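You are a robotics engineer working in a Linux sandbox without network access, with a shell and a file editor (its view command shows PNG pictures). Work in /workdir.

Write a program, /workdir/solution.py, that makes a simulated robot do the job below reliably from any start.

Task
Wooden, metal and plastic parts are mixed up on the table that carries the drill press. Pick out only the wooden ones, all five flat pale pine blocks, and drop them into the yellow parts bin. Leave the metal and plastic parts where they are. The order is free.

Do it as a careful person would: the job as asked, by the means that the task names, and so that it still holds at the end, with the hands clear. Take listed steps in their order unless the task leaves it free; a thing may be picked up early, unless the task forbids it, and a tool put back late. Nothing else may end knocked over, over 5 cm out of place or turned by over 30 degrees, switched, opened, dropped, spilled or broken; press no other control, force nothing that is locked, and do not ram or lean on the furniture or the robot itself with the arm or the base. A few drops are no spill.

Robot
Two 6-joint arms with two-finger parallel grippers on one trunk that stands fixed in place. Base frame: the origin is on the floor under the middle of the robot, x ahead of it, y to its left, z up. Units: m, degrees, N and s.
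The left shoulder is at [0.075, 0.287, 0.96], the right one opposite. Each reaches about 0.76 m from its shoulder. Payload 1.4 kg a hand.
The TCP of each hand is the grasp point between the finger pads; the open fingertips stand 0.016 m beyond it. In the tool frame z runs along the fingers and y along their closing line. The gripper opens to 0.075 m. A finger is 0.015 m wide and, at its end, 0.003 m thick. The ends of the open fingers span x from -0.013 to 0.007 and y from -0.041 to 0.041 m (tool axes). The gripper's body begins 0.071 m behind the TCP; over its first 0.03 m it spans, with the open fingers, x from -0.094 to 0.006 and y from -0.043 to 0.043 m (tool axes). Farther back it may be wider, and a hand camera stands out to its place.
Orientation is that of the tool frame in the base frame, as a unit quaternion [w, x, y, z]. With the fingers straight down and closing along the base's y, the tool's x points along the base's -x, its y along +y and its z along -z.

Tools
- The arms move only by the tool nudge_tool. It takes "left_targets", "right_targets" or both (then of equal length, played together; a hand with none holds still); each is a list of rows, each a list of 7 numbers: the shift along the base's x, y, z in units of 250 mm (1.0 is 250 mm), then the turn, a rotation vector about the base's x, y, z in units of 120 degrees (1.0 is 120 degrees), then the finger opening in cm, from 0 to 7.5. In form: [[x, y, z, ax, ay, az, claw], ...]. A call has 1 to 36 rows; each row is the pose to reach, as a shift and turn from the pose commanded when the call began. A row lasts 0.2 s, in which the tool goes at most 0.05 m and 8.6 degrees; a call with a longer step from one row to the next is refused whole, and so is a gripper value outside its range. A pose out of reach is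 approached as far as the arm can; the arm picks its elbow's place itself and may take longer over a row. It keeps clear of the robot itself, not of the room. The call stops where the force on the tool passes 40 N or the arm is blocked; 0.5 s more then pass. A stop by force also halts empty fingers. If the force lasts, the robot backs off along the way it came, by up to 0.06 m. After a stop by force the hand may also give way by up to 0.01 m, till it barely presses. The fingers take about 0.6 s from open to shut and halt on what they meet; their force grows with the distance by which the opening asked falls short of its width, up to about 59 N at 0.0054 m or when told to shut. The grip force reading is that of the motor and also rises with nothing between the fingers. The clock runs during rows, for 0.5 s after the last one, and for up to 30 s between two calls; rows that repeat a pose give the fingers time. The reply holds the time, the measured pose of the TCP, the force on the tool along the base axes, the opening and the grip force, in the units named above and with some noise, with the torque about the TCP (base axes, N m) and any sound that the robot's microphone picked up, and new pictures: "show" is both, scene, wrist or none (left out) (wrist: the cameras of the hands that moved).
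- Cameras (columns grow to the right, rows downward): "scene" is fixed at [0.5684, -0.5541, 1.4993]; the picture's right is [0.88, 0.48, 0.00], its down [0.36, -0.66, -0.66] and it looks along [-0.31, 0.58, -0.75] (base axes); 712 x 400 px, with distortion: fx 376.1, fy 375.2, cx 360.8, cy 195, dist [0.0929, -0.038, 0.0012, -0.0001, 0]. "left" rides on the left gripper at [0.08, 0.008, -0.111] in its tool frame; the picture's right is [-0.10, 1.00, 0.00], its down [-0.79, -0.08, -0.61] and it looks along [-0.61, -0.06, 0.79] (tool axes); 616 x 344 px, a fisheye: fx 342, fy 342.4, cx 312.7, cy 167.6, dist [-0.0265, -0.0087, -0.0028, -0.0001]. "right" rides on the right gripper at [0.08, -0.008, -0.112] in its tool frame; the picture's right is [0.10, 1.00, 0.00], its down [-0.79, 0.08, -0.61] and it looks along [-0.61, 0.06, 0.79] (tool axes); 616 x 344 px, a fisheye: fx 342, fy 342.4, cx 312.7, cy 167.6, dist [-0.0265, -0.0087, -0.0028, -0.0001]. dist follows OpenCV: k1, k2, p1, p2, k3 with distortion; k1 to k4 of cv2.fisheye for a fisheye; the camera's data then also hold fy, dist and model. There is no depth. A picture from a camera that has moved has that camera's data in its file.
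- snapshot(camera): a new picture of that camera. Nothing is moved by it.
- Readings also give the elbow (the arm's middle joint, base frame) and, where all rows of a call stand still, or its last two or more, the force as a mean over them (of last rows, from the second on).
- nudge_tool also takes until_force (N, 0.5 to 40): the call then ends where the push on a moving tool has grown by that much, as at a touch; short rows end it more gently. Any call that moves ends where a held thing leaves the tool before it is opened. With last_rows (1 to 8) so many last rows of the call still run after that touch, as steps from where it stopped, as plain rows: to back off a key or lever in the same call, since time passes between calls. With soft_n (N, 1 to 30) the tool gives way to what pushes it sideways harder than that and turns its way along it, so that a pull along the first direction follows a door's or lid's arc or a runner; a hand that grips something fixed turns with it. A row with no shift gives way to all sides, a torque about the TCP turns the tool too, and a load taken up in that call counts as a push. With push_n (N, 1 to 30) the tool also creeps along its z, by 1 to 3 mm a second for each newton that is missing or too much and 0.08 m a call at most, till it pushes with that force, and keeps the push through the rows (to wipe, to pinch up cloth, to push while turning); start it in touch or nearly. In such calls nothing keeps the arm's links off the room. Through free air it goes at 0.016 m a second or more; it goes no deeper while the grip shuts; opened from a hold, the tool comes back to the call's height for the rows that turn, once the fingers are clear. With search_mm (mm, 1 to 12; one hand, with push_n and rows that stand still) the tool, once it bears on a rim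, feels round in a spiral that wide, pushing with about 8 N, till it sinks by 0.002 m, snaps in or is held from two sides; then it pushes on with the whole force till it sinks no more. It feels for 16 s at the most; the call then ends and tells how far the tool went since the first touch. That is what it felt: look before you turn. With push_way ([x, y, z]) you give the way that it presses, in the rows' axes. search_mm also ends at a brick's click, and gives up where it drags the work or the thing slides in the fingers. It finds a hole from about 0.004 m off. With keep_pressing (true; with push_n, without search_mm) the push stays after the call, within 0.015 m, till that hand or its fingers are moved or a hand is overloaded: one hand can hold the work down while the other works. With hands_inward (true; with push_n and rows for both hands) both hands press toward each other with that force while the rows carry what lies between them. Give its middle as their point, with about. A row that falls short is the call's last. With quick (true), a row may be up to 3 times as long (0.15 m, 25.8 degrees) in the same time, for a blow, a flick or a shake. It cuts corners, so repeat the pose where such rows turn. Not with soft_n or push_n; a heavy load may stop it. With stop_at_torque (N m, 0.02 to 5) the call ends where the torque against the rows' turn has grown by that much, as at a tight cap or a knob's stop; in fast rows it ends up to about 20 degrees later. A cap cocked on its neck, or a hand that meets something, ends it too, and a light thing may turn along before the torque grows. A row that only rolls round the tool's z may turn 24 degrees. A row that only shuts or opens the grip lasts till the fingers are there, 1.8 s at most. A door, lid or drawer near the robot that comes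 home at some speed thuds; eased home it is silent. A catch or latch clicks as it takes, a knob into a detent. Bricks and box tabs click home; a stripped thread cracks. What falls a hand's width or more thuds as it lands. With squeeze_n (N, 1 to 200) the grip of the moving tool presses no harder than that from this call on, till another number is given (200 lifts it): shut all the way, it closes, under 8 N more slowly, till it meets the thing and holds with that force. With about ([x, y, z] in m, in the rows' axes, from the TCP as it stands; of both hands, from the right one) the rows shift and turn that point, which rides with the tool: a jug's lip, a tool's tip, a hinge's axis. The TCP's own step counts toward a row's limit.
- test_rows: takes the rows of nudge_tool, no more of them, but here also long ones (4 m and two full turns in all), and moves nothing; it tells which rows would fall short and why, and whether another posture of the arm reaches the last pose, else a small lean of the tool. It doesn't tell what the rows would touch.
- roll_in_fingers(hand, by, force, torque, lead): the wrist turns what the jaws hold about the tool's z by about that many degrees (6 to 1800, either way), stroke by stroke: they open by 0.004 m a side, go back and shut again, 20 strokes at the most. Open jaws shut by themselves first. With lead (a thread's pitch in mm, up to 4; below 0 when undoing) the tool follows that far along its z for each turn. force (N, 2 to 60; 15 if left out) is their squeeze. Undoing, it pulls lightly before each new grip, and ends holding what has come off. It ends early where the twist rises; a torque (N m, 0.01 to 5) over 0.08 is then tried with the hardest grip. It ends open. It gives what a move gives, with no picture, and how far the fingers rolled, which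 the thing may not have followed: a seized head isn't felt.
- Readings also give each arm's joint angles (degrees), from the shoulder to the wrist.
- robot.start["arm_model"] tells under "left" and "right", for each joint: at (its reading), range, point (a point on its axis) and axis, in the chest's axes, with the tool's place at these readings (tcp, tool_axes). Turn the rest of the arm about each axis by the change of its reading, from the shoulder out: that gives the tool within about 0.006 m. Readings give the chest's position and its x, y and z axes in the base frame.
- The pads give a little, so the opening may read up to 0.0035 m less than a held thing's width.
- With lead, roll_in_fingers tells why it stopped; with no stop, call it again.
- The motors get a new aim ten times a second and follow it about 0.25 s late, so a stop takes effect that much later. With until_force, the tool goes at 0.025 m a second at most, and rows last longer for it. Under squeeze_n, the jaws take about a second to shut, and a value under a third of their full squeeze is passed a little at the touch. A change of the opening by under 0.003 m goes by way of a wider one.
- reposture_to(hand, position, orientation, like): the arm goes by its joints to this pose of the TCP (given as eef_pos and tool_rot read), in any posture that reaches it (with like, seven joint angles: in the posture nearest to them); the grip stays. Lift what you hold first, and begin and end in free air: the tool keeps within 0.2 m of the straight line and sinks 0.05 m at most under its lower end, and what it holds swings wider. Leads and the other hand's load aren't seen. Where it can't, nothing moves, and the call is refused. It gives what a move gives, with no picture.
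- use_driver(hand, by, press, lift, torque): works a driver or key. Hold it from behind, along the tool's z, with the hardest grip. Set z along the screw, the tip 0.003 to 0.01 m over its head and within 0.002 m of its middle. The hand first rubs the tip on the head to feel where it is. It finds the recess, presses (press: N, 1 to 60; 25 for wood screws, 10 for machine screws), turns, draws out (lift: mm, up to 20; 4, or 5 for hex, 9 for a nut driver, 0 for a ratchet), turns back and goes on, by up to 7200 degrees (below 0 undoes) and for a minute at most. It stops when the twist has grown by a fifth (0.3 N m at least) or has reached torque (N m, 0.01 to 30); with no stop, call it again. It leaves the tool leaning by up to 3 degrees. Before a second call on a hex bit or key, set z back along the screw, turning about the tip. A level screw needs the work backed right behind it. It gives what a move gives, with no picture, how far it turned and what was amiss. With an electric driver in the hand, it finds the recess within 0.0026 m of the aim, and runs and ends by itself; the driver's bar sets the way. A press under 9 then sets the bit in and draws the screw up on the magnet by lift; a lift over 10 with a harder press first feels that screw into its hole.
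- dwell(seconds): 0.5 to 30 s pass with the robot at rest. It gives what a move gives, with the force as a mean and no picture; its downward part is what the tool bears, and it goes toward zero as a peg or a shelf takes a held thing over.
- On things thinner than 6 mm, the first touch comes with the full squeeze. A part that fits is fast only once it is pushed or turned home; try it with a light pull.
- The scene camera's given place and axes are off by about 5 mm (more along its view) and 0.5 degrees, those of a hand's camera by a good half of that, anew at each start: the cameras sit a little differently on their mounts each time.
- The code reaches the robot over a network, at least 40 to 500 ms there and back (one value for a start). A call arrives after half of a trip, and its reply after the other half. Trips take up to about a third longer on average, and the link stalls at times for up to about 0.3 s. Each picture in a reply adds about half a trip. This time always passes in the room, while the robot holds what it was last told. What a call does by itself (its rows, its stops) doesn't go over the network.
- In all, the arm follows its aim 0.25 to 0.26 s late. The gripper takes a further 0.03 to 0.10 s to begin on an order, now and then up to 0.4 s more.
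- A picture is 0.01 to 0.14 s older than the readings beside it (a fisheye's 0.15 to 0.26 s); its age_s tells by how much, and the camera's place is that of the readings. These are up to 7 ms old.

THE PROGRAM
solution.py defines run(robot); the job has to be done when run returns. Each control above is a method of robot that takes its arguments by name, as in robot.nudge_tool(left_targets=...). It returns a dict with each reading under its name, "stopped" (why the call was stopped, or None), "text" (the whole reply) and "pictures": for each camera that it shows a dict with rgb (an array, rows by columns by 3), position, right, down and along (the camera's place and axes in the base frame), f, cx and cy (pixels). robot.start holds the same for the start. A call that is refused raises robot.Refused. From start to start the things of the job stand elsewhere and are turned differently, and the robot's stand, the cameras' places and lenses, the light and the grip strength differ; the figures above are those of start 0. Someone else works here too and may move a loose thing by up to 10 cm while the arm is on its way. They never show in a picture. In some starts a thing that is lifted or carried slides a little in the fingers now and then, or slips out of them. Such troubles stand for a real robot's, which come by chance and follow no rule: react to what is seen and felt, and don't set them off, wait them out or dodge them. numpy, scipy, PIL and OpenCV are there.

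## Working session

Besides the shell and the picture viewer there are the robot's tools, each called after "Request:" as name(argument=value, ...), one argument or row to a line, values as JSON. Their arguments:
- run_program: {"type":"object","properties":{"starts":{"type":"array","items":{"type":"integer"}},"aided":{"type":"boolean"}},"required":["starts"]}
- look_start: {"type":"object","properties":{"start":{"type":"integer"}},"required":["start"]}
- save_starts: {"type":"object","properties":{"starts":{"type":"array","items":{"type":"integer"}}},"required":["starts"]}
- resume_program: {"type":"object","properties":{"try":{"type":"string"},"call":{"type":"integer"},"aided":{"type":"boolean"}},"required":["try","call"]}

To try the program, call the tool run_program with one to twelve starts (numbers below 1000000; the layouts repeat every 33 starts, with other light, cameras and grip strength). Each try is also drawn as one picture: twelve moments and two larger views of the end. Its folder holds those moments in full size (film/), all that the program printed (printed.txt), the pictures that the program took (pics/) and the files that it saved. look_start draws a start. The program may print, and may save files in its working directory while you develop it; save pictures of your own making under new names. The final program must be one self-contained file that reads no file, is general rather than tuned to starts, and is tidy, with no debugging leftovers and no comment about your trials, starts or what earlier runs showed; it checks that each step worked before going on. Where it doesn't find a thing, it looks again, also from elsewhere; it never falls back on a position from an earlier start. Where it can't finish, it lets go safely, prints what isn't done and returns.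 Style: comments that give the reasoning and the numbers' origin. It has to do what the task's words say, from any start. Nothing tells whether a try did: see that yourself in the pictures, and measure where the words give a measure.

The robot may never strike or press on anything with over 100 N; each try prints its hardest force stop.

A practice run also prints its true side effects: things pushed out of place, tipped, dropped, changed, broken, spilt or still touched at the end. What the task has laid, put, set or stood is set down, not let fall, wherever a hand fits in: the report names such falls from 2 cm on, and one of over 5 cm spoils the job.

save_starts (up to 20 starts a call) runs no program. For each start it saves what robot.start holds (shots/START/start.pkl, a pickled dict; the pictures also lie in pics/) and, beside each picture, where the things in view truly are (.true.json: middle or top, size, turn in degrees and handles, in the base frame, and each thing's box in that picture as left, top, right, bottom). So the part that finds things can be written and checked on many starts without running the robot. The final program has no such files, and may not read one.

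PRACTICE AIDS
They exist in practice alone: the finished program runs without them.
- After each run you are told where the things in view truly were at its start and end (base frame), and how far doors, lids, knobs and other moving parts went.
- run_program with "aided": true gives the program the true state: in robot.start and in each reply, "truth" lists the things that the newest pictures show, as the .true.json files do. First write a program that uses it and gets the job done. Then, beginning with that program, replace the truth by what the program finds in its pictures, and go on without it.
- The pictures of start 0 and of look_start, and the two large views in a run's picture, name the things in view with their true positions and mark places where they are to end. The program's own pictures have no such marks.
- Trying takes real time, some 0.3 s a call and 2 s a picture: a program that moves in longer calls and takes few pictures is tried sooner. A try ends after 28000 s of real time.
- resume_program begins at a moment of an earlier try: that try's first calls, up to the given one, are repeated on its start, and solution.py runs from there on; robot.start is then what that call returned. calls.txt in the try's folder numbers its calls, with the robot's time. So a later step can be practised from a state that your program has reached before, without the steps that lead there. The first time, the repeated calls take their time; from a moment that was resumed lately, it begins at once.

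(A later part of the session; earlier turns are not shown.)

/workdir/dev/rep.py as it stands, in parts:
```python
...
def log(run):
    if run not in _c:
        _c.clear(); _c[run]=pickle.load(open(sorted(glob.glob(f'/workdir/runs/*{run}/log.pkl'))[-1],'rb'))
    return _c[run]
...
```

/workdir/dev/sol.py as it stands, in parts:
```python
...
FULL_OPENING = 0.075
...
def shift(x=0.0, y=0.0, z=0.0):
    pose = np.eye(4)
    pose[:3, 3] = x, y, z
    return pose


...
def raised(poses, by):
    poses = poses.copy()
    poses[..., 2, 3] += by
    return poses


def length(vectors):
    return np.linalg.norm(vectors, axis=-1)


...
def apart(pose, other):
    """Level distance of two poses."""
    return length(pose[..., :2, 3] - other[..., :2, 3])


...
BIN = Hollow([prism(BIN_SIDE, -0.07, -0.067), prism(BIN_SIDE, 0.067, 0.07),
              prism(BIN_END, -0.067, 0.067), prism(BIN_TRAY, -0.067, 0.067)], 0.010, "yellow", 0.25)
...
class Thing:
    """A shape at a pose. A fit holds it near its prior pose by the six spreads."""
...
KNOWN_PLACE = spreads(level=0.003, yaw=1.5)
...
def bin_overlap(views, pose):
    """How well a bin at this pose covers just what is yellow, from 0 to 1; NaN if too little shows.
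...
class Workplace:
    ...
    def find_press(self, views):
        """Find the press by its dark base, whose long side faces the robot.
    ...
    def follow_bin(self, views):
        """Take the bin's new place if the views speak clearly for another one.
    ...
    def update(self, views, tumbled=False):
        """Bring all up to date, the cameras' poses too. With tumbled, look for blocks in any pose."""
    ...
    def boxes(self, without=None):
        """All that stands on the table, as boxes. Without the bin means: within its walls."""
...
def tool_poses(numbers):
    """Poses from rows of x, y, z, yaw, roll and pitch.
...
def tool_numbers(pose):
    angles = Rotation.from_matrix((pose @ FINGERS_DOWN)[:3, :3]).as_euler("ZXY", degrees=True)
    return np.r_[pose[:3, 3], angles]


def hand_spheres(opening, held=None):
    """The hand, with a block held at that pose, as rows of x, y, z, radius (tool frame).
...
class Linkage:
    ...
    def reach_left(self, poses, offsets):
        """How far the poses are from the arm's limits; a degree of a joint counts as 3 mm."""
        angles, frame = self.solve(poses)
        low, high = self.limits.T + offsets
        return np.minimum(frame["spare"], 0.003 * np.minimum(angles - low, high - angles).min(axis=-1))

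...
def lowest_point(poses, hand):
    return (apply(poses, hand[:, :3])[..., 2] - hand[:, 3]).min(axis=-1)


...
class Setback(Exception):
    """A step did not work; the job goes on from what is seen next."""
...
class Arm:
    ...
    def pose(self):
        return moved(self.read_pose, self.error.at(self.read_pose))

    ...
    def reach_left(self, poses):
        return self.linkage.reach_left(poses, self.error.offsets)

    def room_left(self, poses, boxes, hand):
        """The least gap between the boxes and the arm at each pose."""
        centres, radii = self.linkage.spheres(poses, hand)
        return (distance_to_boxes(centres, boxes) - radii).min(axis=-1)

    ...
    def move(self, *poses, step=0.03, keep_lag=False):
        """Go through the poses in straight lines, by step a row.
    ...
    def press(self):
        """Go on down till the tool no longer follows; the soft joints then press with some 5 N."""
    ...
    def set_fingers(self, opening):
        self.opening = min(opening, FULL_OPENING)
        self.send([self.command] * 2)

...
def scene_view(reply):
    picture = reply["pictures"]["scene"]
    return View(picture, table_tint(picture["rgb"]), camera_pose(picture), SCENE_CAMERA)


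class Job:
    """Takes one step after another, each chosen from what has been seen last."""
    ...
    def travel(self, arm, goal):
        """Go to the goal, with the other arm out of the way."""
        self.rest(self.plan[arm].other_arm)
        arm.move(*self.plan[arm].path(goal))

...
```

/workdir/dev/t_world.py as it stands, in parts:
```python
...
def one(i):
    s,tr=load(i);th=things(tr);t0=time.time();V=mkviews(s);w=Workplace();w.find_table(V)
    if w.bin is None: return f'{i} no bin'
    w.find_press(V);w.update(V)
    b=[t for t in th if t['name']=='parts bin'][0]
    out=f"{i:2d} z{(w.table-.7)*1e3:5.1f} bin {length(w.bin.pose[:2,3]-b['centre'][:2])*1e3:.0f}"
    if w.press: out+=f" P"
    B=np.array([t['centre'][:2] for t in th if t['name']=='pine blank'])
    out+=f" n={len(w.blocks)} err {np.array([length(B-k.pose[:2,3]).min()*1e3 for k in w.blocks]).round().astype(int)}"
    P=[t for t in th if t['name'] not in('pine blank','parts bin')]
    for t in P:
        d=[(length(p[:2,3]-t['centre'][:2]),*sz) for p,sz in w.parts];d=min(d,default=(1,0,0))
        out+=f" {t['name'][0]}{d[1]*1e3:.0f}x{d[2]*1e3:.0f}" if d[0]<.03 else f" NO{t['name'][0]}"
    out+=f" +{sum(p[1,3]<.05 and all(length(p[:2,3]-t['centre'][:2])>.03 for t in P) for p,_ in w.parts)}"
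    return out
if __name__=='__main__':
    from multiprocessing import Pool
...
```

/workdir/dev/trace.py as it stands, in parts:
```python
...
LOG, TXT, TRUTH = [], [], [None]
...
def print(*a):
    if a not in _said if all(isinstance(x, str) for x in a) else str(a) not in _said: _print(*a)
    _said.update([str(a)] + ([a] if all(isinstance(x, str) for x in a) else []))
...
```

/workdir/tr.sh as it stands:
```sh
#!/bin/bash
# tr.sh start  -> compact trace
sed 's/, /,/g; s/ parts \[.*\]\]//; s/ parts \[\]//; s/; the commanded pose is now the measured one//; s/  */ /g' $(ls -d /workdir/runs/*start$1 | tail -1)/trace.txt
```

```bash
cd /workdir/dev && export OPENBLAS_NUM_THREADS=1; python - <<'E'
s=open('t_world.py').read()
s=s.replace("w.find_press(V);w.update(V)","w.update(V)")
s=s.replace("    return out\n","""    out+=f" sure {w.bin_is_sure} {bin_overlap(V,w.bin.pose):.2f}"
    ref=w.bin.pose; w.bin=Thing(BIN,shift(.02,-.08)@ref,KNOWN_PLACE); w.follow_bin([scene_view(s)]); out+=f" refound {apart(w.bin.pose,ref)*1e3:.0f} {w.bin_is_sure}"
    return out
""")
open('t_world.py','w').write(s)
E
time python t_world.py
```

```text
 0 z -1.2 bin 5 n=5 err [3 3 4 4 4] s36x36 b36x56 w48x50 +0 sure True 0.99 refound 3 True
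 1 z -0.9 bin 4 n=5 err [1 2 1 2 7] s36x36 b38x56 +1 sure True 0.96 refound 6 True
 2 z  4.0 bin 5 n=5 err [5 5 6 5 6] s36x36 b57x36 w46x46 +0 sure True 0.98 refound 1 True
 3 z  6.1 bin 2 n=5 err [4 3 4 3 4] s38x36 b56x36 w50x48 +0 sure True 0.98 refound 1 True
 4 z  2.4 bin 4 n=5 err [3 3 3 2 3] s39x37 b54x36 w42x36 +0 sure True 0.97 refound 2 True
 5 z -7.2 bin 1 n=5 err [3 1 2 3 1] s36x36 b36x54 w48x47 +0 sure True 0.98 refound 82 True
 6 z  5.8 bin 7 n=5 err [7 8 7 7 7] s41x38 b56x36 w49x51 +0 sure True 0.99 refound 0 True
 7 z -3.3 bin 8 n=5 err [8 7 6 7 5] s42x44 b56x36 w50x50 +0 sure True 0.98 refound 1 True
 8 z  0.4 bin 4 n=5 err [5 5 5 5 4] s36x36 b54x36 w51x51 +0 sure True 0.99 refound 82 True
 9 z  0.1 bin 15 n=5 err [8 7 9 9 8] s36x40 b56x36 +1 sure True 0.98 refound 3 True
10 z -1.1 bin 13 n=5 err [7 9 9 9 8] s36x36 b36x56 +0 sure True 0.98 refound 1 True
11 z  1.3 bin 6 n=5 err [5 5 7 6 8] s36x36 b58x36 w50x50 +0 sure True 0.98 refound 82 True
12 z -1.3 bin 7 n=5 err [8 7 6 8 7] s40x36 b56x36 w46x50 +0 sure True 0.98 refound 2 True
13 z-10.8 bin 4 n=5 err [4 5 6 3 5] s36x36 b36x56 NOw +0 sure True 0.98 refound 3 True
14 z -7.4 bin 15 n=5 err [13 12 14 14 13] s36x36 b36x56 w49x49 +0 sure True 0.98 refound 82 True
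15 z -0.8 bin 2 n=5 err [2 4 3 3 4] s36x36 b36x54 +1 sure True 0.99 refound 0 True
16 z  5.9 bin 7 n=5 err [7 7 7 7 7] b52x36 s36x36 +1 sure True 0.98 refound 1 True
17 z -1.9 bin 10 n=5 err [5 8 8 6 7] s36x36 b59x36 w48x50 +0 sure True 0.98 refound 5 True
18 z -8.8 bin 5 n=5 err [8 8 8 8 8] s36x36 b36x58 w48x44 +0 sure True 0.99 refound 3 True
19 z -5.9 bin 15 n=5 err [10  8 10 11 10] s36x36 b57x36 w36x36 +0 sure True 0.97 refound 82 True
33 z  2.7 bin 2 n=5 err [2 2 2 1 2] s36x37 b59x39 w54x49 +0 sure True 0.99 refound 82 True
34 z -6.3 bin 9 n=5 err [8 9 8 7 6] s36x36 b38x54 +1 sure True 0.98 refound 2 True
35 z  6.1 bin 3 n=5 err [1 2 1 2 2] s36x36 b56x38 w49x49 +0 sure True 0.99 refound 1 True
36 z  4.1 bin 1 n=5 err [1 2 1 2 1] s36x36 b36x56 w50x48 +0 sure True 0.98 refound 3 True
37 z  2.0 bin 8 n=5 err [5 4 6 6 5] b63x42 s36x36 +1 sure True 0.98 refound 82 True
38 z -9.9 bin 7 n=5 err [6 4 6 5 6] s36x36 b36x56 w48x49 +0 sure True 0.99 refound 82 True
39 z 12.4 bin 7 n=5 err [1 2 5 3 5] s36x36 b58x36 w48x48 +0 sure True 0.99 refound 82 True
40 z  0.5 bin 6 n=5 err [6 6 5 5 4] s44x38 b36x56 w48x50 +0 sure True 0.98 refound 2 True
41 z-13.5 bin 3 n=5 err [4 2 1 2 4] b36x56 s36x38 w49x48 +0 sure True 0.97 refound 1 True
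42 z  3.1 bin 14 n=5 err [9 9 8 9 9] s36x36 b36x56 w44x50 +0 sure True 0.98 refound 82 True
43 z -2.9 bin 14 n=5 err [ 9 10 10  9 10] s36x36 b56x36 w42x48 +0 sure True 0.98 refound 2 True
44 z  2.9 bin 6 n=5 err [5 5 6 6 6] s36x36 b36x52 +1 sure True 0.99 refound 3 True
45 z -8.1 bin 6 n=5 err [12  9 10 11 10] s36x37 b58x38 w39x49 +0 sure True 0.99 refound 4 True
46 z -0.4 bin 5 n=5 err [6 7 7 6 6] s36x37 b56x36 w52x52 +0 sure True 0.99 refound 2 True
47 z -8.7 bin 6 n=5 err [7 7 7 8 7] b64x38 s36x36 +0 sure True 0.99 refound 3 True
48 z -2.7 bin 3 n=5 err [3 2 1 2 1] b63x44 s36x36 +2 sure True 0.98 refound 1 True
49 z  4.9 bin 14 n=5 err [13 12 12 12 12] b65x39 s36x36 +1 sure True 0.98 refound 0 True
50 z -1.3 bin 12 n=5 err [5 9 9 5 7] s36x38 b54x36 w48x48 +0 sure True 0.99 refound 3 True
51 z  0.5 bin 4 n=5 err [3 3 2 4 5] s36x36 b60x38 w44x47 +0 sure True 0.99 refound 2 True
52 z -0.0 bin 11 n=5 err [ 9 10 11 11 10] s36x36 b54x36 w48x50 +0 sure True 0.98 refound 2 True
66 z -1.8 bin 4 n=5 err [3 4 4 5 5] b58x38 s36x36 +1 sure True 0.98 refound 16 True
67 z -5.2 bin 11 n=5 err [12 12 11 10 10] b57x38 s36x36 +1 sure True 0.95 refound 5 True
68 z  5.7 bin 6 n=5 err [4 5 7 6 7] s39x37 b60x37 w50x48 +0 sure True 0.98 refound 1 True
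69 z  1.6 bin 4 n=5 err [3 3 3 4 3] s39x37 b61x37 w39x53 +0 sure True 0.98 refound 3 True
70 z -3.8 bin 4 n=5 err [2 5 3 4 3] s38x37 b56x36 w36x51 +0 sure True 0.98 refound 82 True
71 z -1.9 bin 3 n=5 err [5 3 4 4 5] b55x36 s36x36 +1 sure True 0.98 refound 3 True
72 z  3.0 bin 3 n=5 err [2 1 1 2 2] b56x36 s41x38 w48x50 +0 sure True 0.99 refound 82 True
73 z  0.3 bin 7 n=5 err [8 8 6 7 6] b44x56 s46x38 +1 sure True 0.98 refound 4 True
74 z -2.5 bin 8 n=5 err [5 4 4 6 4] b36x56 s36x36 w49x48 +0 sure True 0.98 refound 82 True
75 z  4.0 bin 11 n=5 err [10 10  9  9  8] s36x36 b56x36 w48x50 +1 sure True 0.98 refound 2 True
76 z  2.1 bin 12 n=5 err [7 7 8 7 8] b56x36 s36x36 +1 sure True 0.99 refound 2 True
77 z  3.3 bin 2 n=5 err [2 3 2 3 2] s36x36 b56x36 w50x50 +0 sure True 0.98 refound 3 True
78 z -6.0 bin 6 n=5 err [6 8 7 7 8] s36x36 b36x54 NOw +0 sure True 0.99 refound 2 True
79 z -4.1 bin 8 n=5 err [ 9  9  9  8 10] s36x38 b57x36 w52x50 +0 sure True 0.98 refound 2 True
80 z -3.8 bin 10 n=5 err [7 8 8 9 9] s36x36 b58x40 w53x50 +0 sure True 0.98 refound 1 True
81 z -1.3 bin 7 n=5 err [4 5 6 4 7] s36x36 b38x56 +1 sure True 0.99 refound 1 True
82 z -0.9 bin 12 n=5 err [12 10 13 11 14] b38x56 s36x36 +1 sure True 0.97 refound 1 True
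83 z -6.5 bin 1 n=5 err [4 1 2 4 0] s38x36 b54x36 +1 sure True 0.99 refound 4 True
84 z -0.8 bin 6 n=5 err [5 6 7 9 7] b36x56 s37x36 w48x44 +0 sure True 0.99 refound 3 True
85 z  6.5 bin 10 n=5 err [5 5 6 7 7] s36x36 b56x36 NOw +0 sure True 0.98 refound 3 True
real	0m52.160s
user	1m34.093s
sys	0m3.859s
```

```bash
cd /workdir && cat > dev/sabotage.py <<'E'


# Development only: provoke the situations that the recovery code has to deal with.
_store = Job.store
_plan = []
def _drop_at(job, arm, xy, height, why):
    TXT.append(f"SABOTAGE {why}")
    best = None
    for dyaw in (0, 20, -20, 45, -45):
        for pitch in (None, -24, -36):
            n = tool_numbers(arm.pose); n[3] += dyaw; n[4] = 0
            if pitch is not None: n[5] = pitch
            g = tool_poses(n)
            g[:2, 3] += xy - (g @ arm.held)[:2, 3]
            g = raised(g, job.place.table + height - lowest_point(g, arm.hand))
            if best is None and arm.reach_left(g) > 0.01 and arm.room_left(g, job.place.boxes(), hand_spheres(FULL_OPENING)) > 0.005: best = g
    if best is None:
        TXT.append("SABOTAGE not reachable"); return
    job.travel(arm, best)
    arm.set_fingers(FULL_OPENING); arm.move(raised(best, 0.02)); arm.set_fingers(0)
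    raise Setback("sabotage: " + why)
def _sab_store(job, arm):
    w = job.place
    if not hasattr(job, "todo"):
        rng = np.random.default_rng(int(abs(job.robot.start["left_eef_pos"][0]) * 1e4))
        job.rng = rng
        job.todo = ["block"] + list(rng.permutation(["bin", "part", "rim", "inside", "base", "block"]))
        job.skip = False
    rng = job.rng
    if job.todo and not job.skip:
        what = job.todo.pop(0); job.skip = rng.random() < 0.5
        here = arm.pose
        if what == "bin":
            TXT.append("SABOTAGE bin"); w.bin = Thing(BIN, shift(rng.uniform(-.02, .02), 0.08) @ w.bin.pose, KNOWN_PLACE); job.skip = True
            job.travel(arm, raised(arm.pose, 0.09))
        elif what == "block" and w.blocks:
            b = min(w.blocks, key=lambda b: apart(b.pose, w.bin.pose)); a = rng.uniform(0, 3.14)
            _drop_at(job, arm, b.pose[:2, 3] + rng.uniform(0.02, 0.055) * np.array([np.cos(a), np.sin(a)]), 0.045, what)
        elif what == "part" and w.parts:
            p = min((p for p, _ in w.parts if p[1, 3] < 0.03), key=lambda p: apart(p, w.bin.pose))
            _drop_at(job, arm, p[:2, 3] + [0.035, 0], 0.04, what)
        elif what == "rim":
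            _drop_at(job, arm, w.bin.pose[:2, 3] + [0.03, -0.08], 0.115, what)
        elif what == "inside":
            _drop_at(job, arm, w.bin.pose[:2, 3] + [0.0, -0.03], 0.115, what)
        elif what == "base":
            _drop_at(job, arm, np.array([w.press.pose[0, 3] - 0.114 - rng.uniform(0, 0.02), w.bin.pose[1, 3] - 0.16]), 0.055, what)
    n = job.in_bin
    _store(job, arm)
    job.skip = False
Job.store = _sab_store
E
cat > build.sh <<'E'
#!/bin/bash
cd /workdir; cat src/[a-f]_*.py > dev/sol.py
case "$1" in final) cp dev/sol.py solution.py;; sab) cat dev/sol.py dev/trace.py dev/sabotage.py > solution.py;; *) cat dev/sol.py dev/trace.py > solution.py;; esac
python -c "import ast;ast.parse(open('solution.py').read())"; wc -l dev/sol.py
E
./build.sh sab
```

```text
1732 dev/sol.py
```

Request:
run_program(
  starts=[15,16,6,10],
  aided=true,
)

```text
start 15: the program ran to its end; ended at 388 s after 235 calls; force stops 0; side effects: none; picture: runs/013_start15/film.png
truly, at the start (base frame, m): pine blank middle [0.4, -0.247, 0.709], turned 8.0 degrees; parts bin middle [0.49, 0.175, 0.745], turned 90.0 degrees; pine blank middle [0.408, 0.044, 0.709], turned -178.0 degrees; pine blank middle [0.45, -0.085, 0.709], turned 85.0 degrees; pine blank middle [0.575, -0.119, 0.709], turned 69.0 degrees; pine blank middle [0.558, 0.022, 0.709], turned -162.0 degrees; sprocket middle [0.38, -0.135, 0.707], turned 90.0 degrees; battery connector middle [0.38, -0.035, 0.708], turned 90.0 degrees
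truly, at the end (base frame, m): pine blank middle [0.452, 0.144, 0.732], turned -5.0 degrees; parts bin middle [0.46, 0.177, 0.745], turned 90.0 degrees; pine blank middle [0.412, 0.177, 0.713], turned 180.0 degrees; pine blank middle [0.502, 0.177, 0.713], turned 180.0 degrees; pine blank middle [0.415, 0.173, 0.751], turned -179.0 degrees; pine blank middle [0.532, 0.088, 0.73], turned -172.0 degrees; drill press plug middle [0.44, 0.555, 0.772], turned 0.0 degrees; sprocket middle [0.38, -0.135, 0.707], turned 90.0 degrees; drill press cord middle [0.579, 0.405, 0.706]; vacuum cleaner power button middle [-0.065, -0.48, 0.72], slid to -0.0 (shut 0.0, open 0.002)
truly, parts that move: vacuum cleaner power button slides from 0 (shut) to 2 (open) mm: -0 at the start, -0 to -0 on the way, -0 at the end
Setback: there is no free path.
Setback: sabotage: rim.
Setback: the bin is not seen under the hand.
Setback: sabotage: part.
Setback: sabotage: inside.
Not done: 3 of the blocks are in the bin, 1 still on the table, and 1 could not be found.
cpu 39 looks 49

start 16: the program ran to its end; ended at 860 s after 437 calls; force stops 0; side effects: drill block on the floor; picture: runs/013_start16/film.png
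truly, at the start (base frame, m): pine blank middle [0.459, -0.187, 0.709], turned 102.0 degrees; parts bin middle [0.49, 0.184, 0.745], turned 90.0 degrees; pine blank middle [0.391, 0.051, 0.709], turned -14.0 degrees; pine blank middle [0.45, -0.076, 0.709], turned 85.0 degrees; pine blank middle [0.556, -0.096, 0.709], turned 103.0 degrees; pine blank middle [0.563, 0.051, 0.709], turned 174.0 degrees; battery connector middle [0.38, -0.026, 0.708], turned 90.0 degrees; sprocket middle [0.38, -0.126, 0.707], turned 90.0 degrees
truly, at the end (base frame, m): pine blank middle [0.517, 0.166, 0.732], turned 89.0 degrees; parts bin middle [0.49, 0.184, 0.745], turned 90.0 degrees; pine blank middle [0.438, 0.185, 0.732], turned 180.0 degrees; pine blank middle [0.311, -0.076, 0.009], turned 59.0 degrees; pine blank middle [0.53, 0.183, 0.713], turned 180.0 degrees; drill press plug middle [0.44, 0.555, 0.772], turned 0.0 degrees; sprocket middle [0.38, -0.126, 0.707], turned 90.0 degrees; drill press cord middle [0.579, 0.405, 0.706]
truly, parts that move: vacuum cleaner power button slides from 0 (shut) to 2 (open) mm: -0 at the start, -0 to -0 on the way, -0 at the end
Setback: sabotage: part.
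Setback: the fingers have missed a block.
Setback: sabotage: block.
Setback: a block is no longer where it was.
Setback: the fingertips meet nothing.
Setback: sabotage: inside.
Not done: 4 of the blocks are in the bin, 0 still on the table, and 1 could not be found.
cpu 82 looks 103

start 6: the program ran to its end; ended at 376 s after 212 calls; force stops 0; side effects: none; picture: runs/013_start6/film.png
truly, at the start (base frame, m): pine blank middle [0.327, -0.271, 0.709], turned 110.0 degrees; parts bin middle [0.373, 0.122, 0.745], turned 101.0 degrees; pine blank middle [0.35, -0.026, 0.709], turned 93.0 degrees; pine blank middle [0.35, -0.126, 0.709], turned 85.0 degrees; pine blank middle [0.468, -0.24, 0.709], turned 23.0 degrees; pine blank middle [0.458, -0.071, 0.709], turned 159.0 degrees; sprocket middle [0.28, -0.176, 0.707], turned 90.0 degrees; battery connector middle [0.28, -0.076, 0.708], turned 90.0 degrees; wheel hub middle [0.57, -0.256, 0.709], turned 90.0 degrees
truly, at the end (base frame, m): pine blank middle [0.317, 0.111, 0.732], turned -169.0 degrees; parts bin middle [0.373, 0.123, 0.745], turned 101.0 degrees; pine blank middle [0.413, 0.098, 0.734], turned -153.0 degrees; pine blank middle [0.412, 0.135, 0.734], turned -158.0 degrees; pine blank middle [0.411, 0.131, 0.773], turned 11.0 degrees; drill press plug middle [0.34, 0.505, 0.772], turned 0.0 degrees; drill press cord middle [0.479, 0.355, 0.706]; sprocket middle [0.28, -0.176, 0.707], turned 90.0 degrees; belt sander plug middle [0.58, 0.505, 0.772], turned 0.0 degrees; battery connector middle [0.28, -0.076, 0.708], turned 90.0 degrees; wheel hub middle [0.57, -0.256, 0.709], turned 90.0 degrees
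truly, parts that move: drill bit turns from 0 (shut) to 360 (open) degrees: 0 at the start, 0 to 0 on the way, 0 at the end
Setback: sabotage: block.
Setback: sabotage: inside.
Setback: there is no free path.
Setback: a block is no longer where it was.
Setback: the bin is not seen under the hand.
Done: all five blocks are in the bin.
cpu 31 looks 49

start 10: the program ran to its end; ended at 648 s after 377 calls; force stops 0; side effects: none; picture: runs/013_start10/film.png
truly, at the start (base frame, m): pine blank middle [0.4, -0.276, 0.709], turned 90.0 degrees; parts bin middle [0.421, 0.09, 0.745], turned -87.0 degrees; pine blank middle [0.389, -0.032, 0.709], turned -2.0 degrees; pine blank middle [0.426, -0.155, 0.709], turned 59.0 degrees; pine blank middle [0.504, -0.291, 0.709], turned 77.0 degrees; pine blank middle [0.535, -0.089, 0.709], turned 69.0 degrees; sprocket middle [0.33, -0.226, 0.707], turned 90.0 degrees; battery connector middle [0.33, -0.126, 0.708], turned 90.0 degrees
truly, at the end (base frame, m): pine blank middle [0.496, 0.131, 0.732], turned -179.0 degrees; parts bin middle [0.447, 0.126, 0.745], turned -89.0 degrees; pine blank middle [0.406, 0.126, 0.713], turned -178.0 degrees; pine blank middle [0.401, 0.126, 0.732], turned 2.0 degrees; pine blank middle [0.508, 0.127, 0.751], turned 1.0 degrees; drill press plug middle [0.39, 0.505, 0.772], turned 0.0 degrees; sprocket middle [0.33, -0.226, 0.707], turned 90.0 degrees; drill press cord middle [0.529, 0.355, 0.706]; battery connector middle [0.329, -0.126, 0.708], turned 91.0 degrees; belt sander plug middle [0.63, 0.505, 0.772], turned 0.0 degrees
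truly, parts that move: drill bit turns from 0 (shut) to 360 (open) degrees: 0 at the start, 0 to 0 on the way, 0 at the end
Setback: sabotage: block.
Setback: a block is no longer where it was.
Setback: the bin is not seen under the hand.
Setback: sabotage: part.
Setback: sabotage: rim.
Done: all five blocks are in the bin.
cpu 49 looks 69
```

```bash
cd /workdir && cat > dev/truth.py <<'E'
"""truth.py run: print changes of the true state between looks."""
from rep import *
last={}
for k,e in enumerate(log(sys.argv[1])):
    t=e['truth']
    if not t: continue
    if isinstance(t,dict): t=t.get('things',t)
    out=[]
    for x in t:
        if 'centre' not in x or 'size' not in x: continue
        key=x['name']; c=np.array(x['centre'])*1e3
        known=last.setdefault(key,[])
        if not any(length(c-o)<3 for o in known):
            known.append(c); out.append(f"{key} {c.round().astype(int).tolist()} yaw {x.get('yaw')} size {(np.array(x['size'])*1e3).round().astype(int).tolist()}")
    if out: print(k,'; '.join(out))
E
cd dev; python truth.py t15; ../tr.sh 15 | grep -E "^[A-Z]|look" | cut -c1-250
```

```text
1 pine blank [400, -247, 709] yaw 8.0 size [90, 60, 19]; parts bin [490, 175, 745] yaw 90.0 size [140, 220, 90]; pine blank [408, 44, 709] yaw -178.0 size [90, 60, 19]; pine blank [450, -85, 709] yaw 85.0 size [90, 60, 19]; pine blank [575, -119, 709] yaw 69.0 size [90, 60, 19]; pine blank [558, 22, 709] yaw -162.0 size [90, 60, 19]; sprocket [380, -135, 707] yaw 90.0 size [38, 38, 14]; drill press plug [440, 555, 772] yaw 0.0 size [26, 34, 45]; battery connector [380, -35, 708] yaw 90.0 size [48, 36, 16]; wheel hub [670, -215, 709] yaw 90.0 size [58, 58, 18]
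2 parts bin [460, 177, 745] yaw 90.0 size [140, 220, 90]
4 pine blank [553, 26, 733] yaw -162.0 size [90, 60, 19]
5 pine blank [532, 88, 730] yaw -172.0 size [90, 60, 19]
8 pine blank [406, 49, 738] yaw -179.0 size [90, 60, 19]
9 pine blank [423, 179, 823] yaw -179.0 size [90, 60, 19]
10 pine blank [409, 178, 713] yaw 180.0 size [90, 60, 19]
13 pine blank [445, -80, 731] yaw 85.0 size [90, 60, 19]
14 pine blank [476, 257, 847] yaw 179.0 size [90, 60, 19]; belt sander plug [680, 555, 772] yaw 0.0 size [26, 34, 45]
16 pine blank [490, 181, 828] yaw -179.0 size [90, 60, 19]
17 pine blank [500, 177, 713] yaw 179.0 size [90, 60, 19]
20 pine blank [395, -248, 739] yaw 8.0 size [90, 60, 19]
21 pine blank [478, -67, 709] yaw 0.0 size [90, 60, 19]
24 pine blank [474, -63, 734] yaw -1.0 size [90, 60, 19]
25 pine blank [424, -38, 720] yaw -6.0 size [90, 60, 19]
28 pine blank [420, -32, 746] yaw -6.0 size [90, 60, 19]
29 pine blank [449, 146, 732] yaw -6.0 size [90, 60, 19]
32 pine blank [573, -118, 737] yaw 68.0 size [90, 60, 19]
33 pine blank [476, -85, 709] yaw 118.0 size [90, 60, 19]
36 pine blank [471, -80, 731] yaw 118.0 size [90, 60, 19]
37 pine blank [420, 171, 826] yaw -179.0 size [90, 60, 19]
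38 pine blank [452, 144, 732] yaw -5.0 size [90, 60, 19]; pine blank [415, 173, 751] yaw -179.0 size [90, 60, 19]
40 pine blank [412, 177, 713] yaw 180.0 size [90, 60, 19]
 look 0 corr [-0.2 1.6 -0.7 -1.3 -0.6 -0.3] seen [(398,-246,8),(405,47,1),(448,-83,86),(573,-117,68),(557,26,17)] kept [] marks [(488,177,0)]
SURVEY []
 look 1 corr [-0.5 -1.5 -2.5 -0.4 0.2 0.5] seen [(405,47,1),(572,-117,68),(557,25,17),(447,-83,85)] kept [(398,-246,8)] marks [(489,179,0),(749,77,91)]
PICK ['left',(557,25,17)]
 look 2 corr [-1.2 0.8 -3.9 0.3 0.8 -0.2] seen [(557,23,17),(572,-115,69)] kept [(405,47,1),(447,-83,85),(398,-246,8)] marks [(489,178,0),(749,77,91)]
 look 3 corr [-2.7 -1.4 -0.5 0. 0.2 -0.3] seen [(558,23,17),(574,-115,67)] kept [(405,47,1),(447,-83,85),(398,-246,8)] marks [(488,179,0),(749,77,91)]
 look 4 corr [-0. 0.5 -1.3 -0.1 -0.1 0.1] seen [(574,-115,67)] kept [(405,47,1),(447,-83,85),(398,-246,8)] marks [(488,178,0),(749,77,91)] held [-1.6 0. 11.9] -36
SABOTAGE block
SETBACK ('there is no free path',)
SABOTAGE rim
SETBACK ('sabotage: rim',)
FIND_AGAIN []
 look 5 corr [-0.3 1.3 -0.5 -0.4 -0.6 -0.3] seen [(572,-116,68),(448,-82,86),(406,47,1),(528,91,8,'z731',0,90),(399,-246,8)] kept [] marks [(451,179,-1),(749,77,91)]
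PICK ['left',(406,47,1)]
 look 6 corr [-2.6 -0.7 0.5 0.1 -0.4 0.4] seen [(404,46,2),(447,-83,86),(399,-246,8),(530,90,7,'z728',3,86),(620,141,98)] kept [(572,-116,68)] marks [(456,180,0),(749,77,91)]
 look 7 corr [-1.8 -0.3 -0.1 0.1 -0.4 -0.1] seen [(405,46,2),(447,-82,86),(533,91,7,'z729',6,83),(620,140,98),(573,-116,68)] kept [(399,-246,8)] marks [(456,181,1),(749,77,91)]
 look 8 corr [ 0.1 1. -0.7 -0. 0. 0.1] seen [(447,-83,86),(572,-117,68)] kept [(533,91,7,'z729',6,83),(620,140,98),(399,-246,8)] marks [(457,181,2),(749,77,91)] held [-3.6 0.4 13.4] -13
STORE ['left']
 look 9 corr [-0. 1.2 -0.8 -0.6 -0.5 -0.1] seen [(447,-83,86),(572,-117,69)] kept [(533,91,7,'z729',6,83),(620,140,98),(399,-246,8)] marks [(457,180,1),(749,77,91)] held [-1.7 0.3 13.2] -10
 look 10 corr [-0.3 -0.3 0. -0.2 -0. -0. ] seen [(447,-83,86),(572,-116,69)] kept [(533,91,7,'z729',6,83),(620,140,98),(399,-246,8)] marks [(457,179,0),(749,77,91)]
PICK ['left',(447,-83,86)]
 look 11 corr [-1.1 1.2 -1.1 0.2 -0.4 0.3] seen [(448,-83,85),(573,-116,69),(398,-246,8)] kept [(533,91,7,'z729',6,83),(620,140,98)] marks [(457,179,0),(749,77,91)]
 look 12 corr [-1.2 1.7 -1.5 0.3 -0.3 -0. ] seen [(448,-84,85),(573,-117,69),(398,-247,9)] kept [(533,91,7,'z729',6,83),(620,140,98)] marks [(457,179,0),(749,77,91)]
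 look 13 corr [-0.8 0.2 -1.2 0.1 0. -0.1] seen [(574,-117,69),(399,-247,9)] kept [(533,91,7,'z729',6,83),(620,140,98)] marks [(457,179,0),(749,77,91)] held [-2.5 0.2 12. ] -24
SABOTAGE bin
STORE ['left']
 look 14 corr [ 0.1 0.1 1.3 -0.4 -0.4 -0.1] seen [(574,-117,69)] kept [(399,-247,9),(620,140,98)] marks [(442,259,0),(749,77,91)] held [-2.7 0.2 11.7] -23
SETBACK ('the bin is not seen under the hand',)
 look 15 corr [ 0.2 0.1 0.2 0. -0.1 -0.1] seen [(574,-117,69)] kept [(399,-247,9),(620,140,98)] marks [(457,180,1),(749,77,91)] held [-2.7 0.3 11.8] -23
STORE ['left']
 look 16 corr [ 1.6 1. -2.7 -0.3 -0.2 0.1] seen [(574,-116,69)] kept [(399,-247,9),(620,140,98)] marks [(455,178,0),(749,77,91)] held [-2.5 0.3 11.7] -24
 look 17 corr [-1.1 0.1 -0.3 -0. 0.1 0.1] seen [(573,-116,69)] kept [(399,-247,9)] marks [(459,178,0),(749,77,91)]
PICK ['right',(399,-247,9)]
 look 18 corr [ 1.3 -1.7 1.1 0.1 -0.3 -0. ] seen [(399,-246,8),(574,-118,69)] kept [] marks [(457,179,1),(749,77,91)]
 look 19 corr [ 0.3 -1.3 3.4 0.1 -0.2 -0. ] seen [(399,-246,8),(574,-118,69)] kept [] marks [(457,179,0),(749,77,91)]
 look 20 corr [-0. -0.2 0. -0. 0. 0. ] seen [] kept [(574,-118,69)] marks [(457,179,0),(749,77,91)] held [-3.6 0. 11.5] -12
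HAND_OVER ['right']
 look 21 corr [ 1.8 -3.5 1.7 -0.4 0.3 -0.1] seen [(473,-64,-1),(571,-115,69),(527,89,6,'z732',2,88)] kept [] marks [(457,182,0),(749,77,91)]
PICK ['left',(473,-64,-1)]
 look 22 corr [-1.4 1.5 -0.1 0.5 0.3 -0.1] seen [(570,-115,69),(474,-64,-1),(529,89,7,'z731',0,89),(611,136,23)] kept [] marks [(457,181,1),(749,77,91)]
 look 23 corr [-2.9 0.2 -0.9 0.2 0.3 0. ] seen [(475,-65,0),(572,-115,69),(529,90,8,'z730',0,89)] kept [(611,136,23)] marks [(457,181,0),(749,77,91)]
 look 24 corr [-0.3 -0.1 -0.8 -0.1 0. 0.1] seen [(530,89,7,'z730',0,89)] kept [(572,-115,69),(611,136,23)] marks [(458,181,0),(749,77,91)] held [-4.5 0.2 11.3] -24
SABOTAGE part
SETBACK ('sabotage: part',)
FIND_AGAIN []
 look 25 corr [-0.5 1.8 -1.7 0.2 -0.5 0. ] seen [(572,-116,69),(422,-34,174,'z721',12,4)] kept [(530,89,7,'z730',0,89),(611,136,23)] marks [(458,181,0),(749,77,91)]
PICK ['left',(422,-34,174,'z721',12,4)]
 look 26 corr [ 1.1 -0.2 0.9 0.1 0.1 -0.2] seen [(572,-115,69),(421,-35,173,'z722',15,2)] kept [(530,89,7,'z730',0,89),(611,136,23)] marks [(458,180,0),(749,77,91)]
 look 27 corr [-0.3 -0.4 -0.2 0. 0.1 -0.1] seen [(423,-35,174,'z720',14,2),(573,-114,69),(531,89,7,'z730',1,89)] kept [(611,136,23)] marks [(457,180,0),(749,77,91)]
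 look 28 corr [-0.5 1.1 -1. -0.1 0.1 0.2] seen [(573,-116,70),(531,89,7,'z730',1,89)] kept [(611,136,23)] marks [(458,180,0),(749,77,91)] held [-4.4 0.2 7.3] -23
SABOTAGE inside
SETBACK ('sabotage: inside',)
FIND_AGAIN []
 look 29 corr [ 1. 2.1 -3.7 -0.7 -0.4 0.2] seen [(573,-115,69),(528,91,9,'z730',0,89)] kept [(611,136,23)] marks [(458,178,0),(749,77,91)]
PICK ['right',(573,-115,69)]
 look 30 corr [ 1.6 2.3 0.8 0.1 -0.4 0.1] seen [(573,-117,68),(533,98,10,'z727',-2,88)] kept [(611,136,23)] marks [(457,178,-1),(749,77,91)]
 look 31 corr [ 0.8 -0.6 3.1 -0.6 -0.5 -0.4] seen [(572,-114,68)] kept [(533,98,10,'z727',-2,88),(611,136,23)] marks [(457,176,0),(749,77,91)]
 look 32 corr [-0.2 0.4 -0.4 -0.1 -0. -0. ] seen [] kept [(533,98,10,'z727',-2,88),(611,136,23)] marks [(457,176,1),(749,77,91)] held [-17.1 -1. 30.9] -37
HAND_OVER ['right']
 look 33 corr [ 1.1 -0.9 1.6 -0.2 -0.4 0. ] seen [(470,-82,118),(528,92,9,'z728',0,81)] kept [(611,136,23)] marks [(456,178,2),(749,77,91)]
PICK ['left',(470,-82,118)]
 look 34 corr [-2.3 1.2 0.9 -0.1 -0. 0. ] seen [(472,-83,118)] kept [(528,92,9,'z728',0,81),(611,136,23)] marks [(456,178,2),(749,77,91)]
 look 35 corr [-1.4 0.9 -1.8 0. -0. -0. ] seen [(473,-84,118)] kept [(528,92,9,'z728',0,81),(611,136,23)] marks [(456,178,2),(749,77,91)]
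 look 36 corr [0. 0. 0. 0. 0. 0.] seen [] kept [(528,92,9,'z728',0,81),(611,136,23)] marks [(456,178,2),(749,77,91)] held [-2.1 0.2 11. ] -24
STORE ['left']
 look 37 corr [ 0. -1.8 1.2 -0.1 -0.2 0.3] seen [] kept [(528,92,9,'z728',0,81),(611,136,23)] marks [(456,179,1),(749,77,91)] held [-2.2 0.2 10.3] -23
 look 38 corr [-0.1 0.1 0.1 -0. 0. 0. ] seen [] kept [(528,92,9,'z728',0,81),(611,136,23)] marks [(456,179,0),(749,77,91)]
SURVEY []
 look 39 corr [-2.9 -2.4 -1.6 -0.6 0.2 0.3] seen [(531,91,8,'z729',1,89)] kept [(611,136,23)] marks [(458,180,1),(749,77,91)]
 look 40 corr [-0. -0.6 4.1 0. -0.3 0.3] seen [(529,91,12,'z729',0,78)] kept [] marks [(458,181,0),(749,77,91)]
 look 41 corr [-0. 0.5 0.1 0.1 -0. -0.1] seen [] kept [(529,91,12,'z729',0,78)] marks [(458,180,1),(749,77,91)]
 look 42 corr [ 1.2 0.2 0.6 -0.1 -0.2 0.1] seen [(528,89,6,'z729',0,82)] kept [] marks [(457,180,0),(749,77,91)]
 look 43 corr [-0. 0.3 0.4 0.2 -0. 0. ] seen [] kept [(528,89,6,'z729',0,82)] marks [(457,180,0),(749,77,91)]
 look 44 corr [-0.2 -0.6 4.7 -0.6 -0.5 0.1] seen [(530,88,12,'z730',9,80)] kept [] marks [(457,180,-1),(749,77,91)]
 look 45 corr [ 1.1 -1.4 -3.6 -0.4 0.7 -0.5] seen [(525,89,7,'z730',1,89)] kept [] marks [(456,181,0),(749,77,91)]
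 look 46 corr [-1.7 -2.2 4.3 0.3 -0.2 -0.3] seen [(530,91,-172,'z732',-3,87)] kept [] marks [(457,182,1),(749,77,91)]
 look 47 corr [-0.4 1.4 -0.8 0.5 0.1 0. ] seen [(527,87,-174,'z732',-2,87)] kept [] marks [(457,181,2),(749,77,91)]
 look 48 corr [ 1.3 1.6 2.4 0.4 -0.4 0.5] seen [] kept [(527,87,-174,'z732',-2,87)] marks [(457,180,1),(749,77,91)]
WITHDRAW []
```

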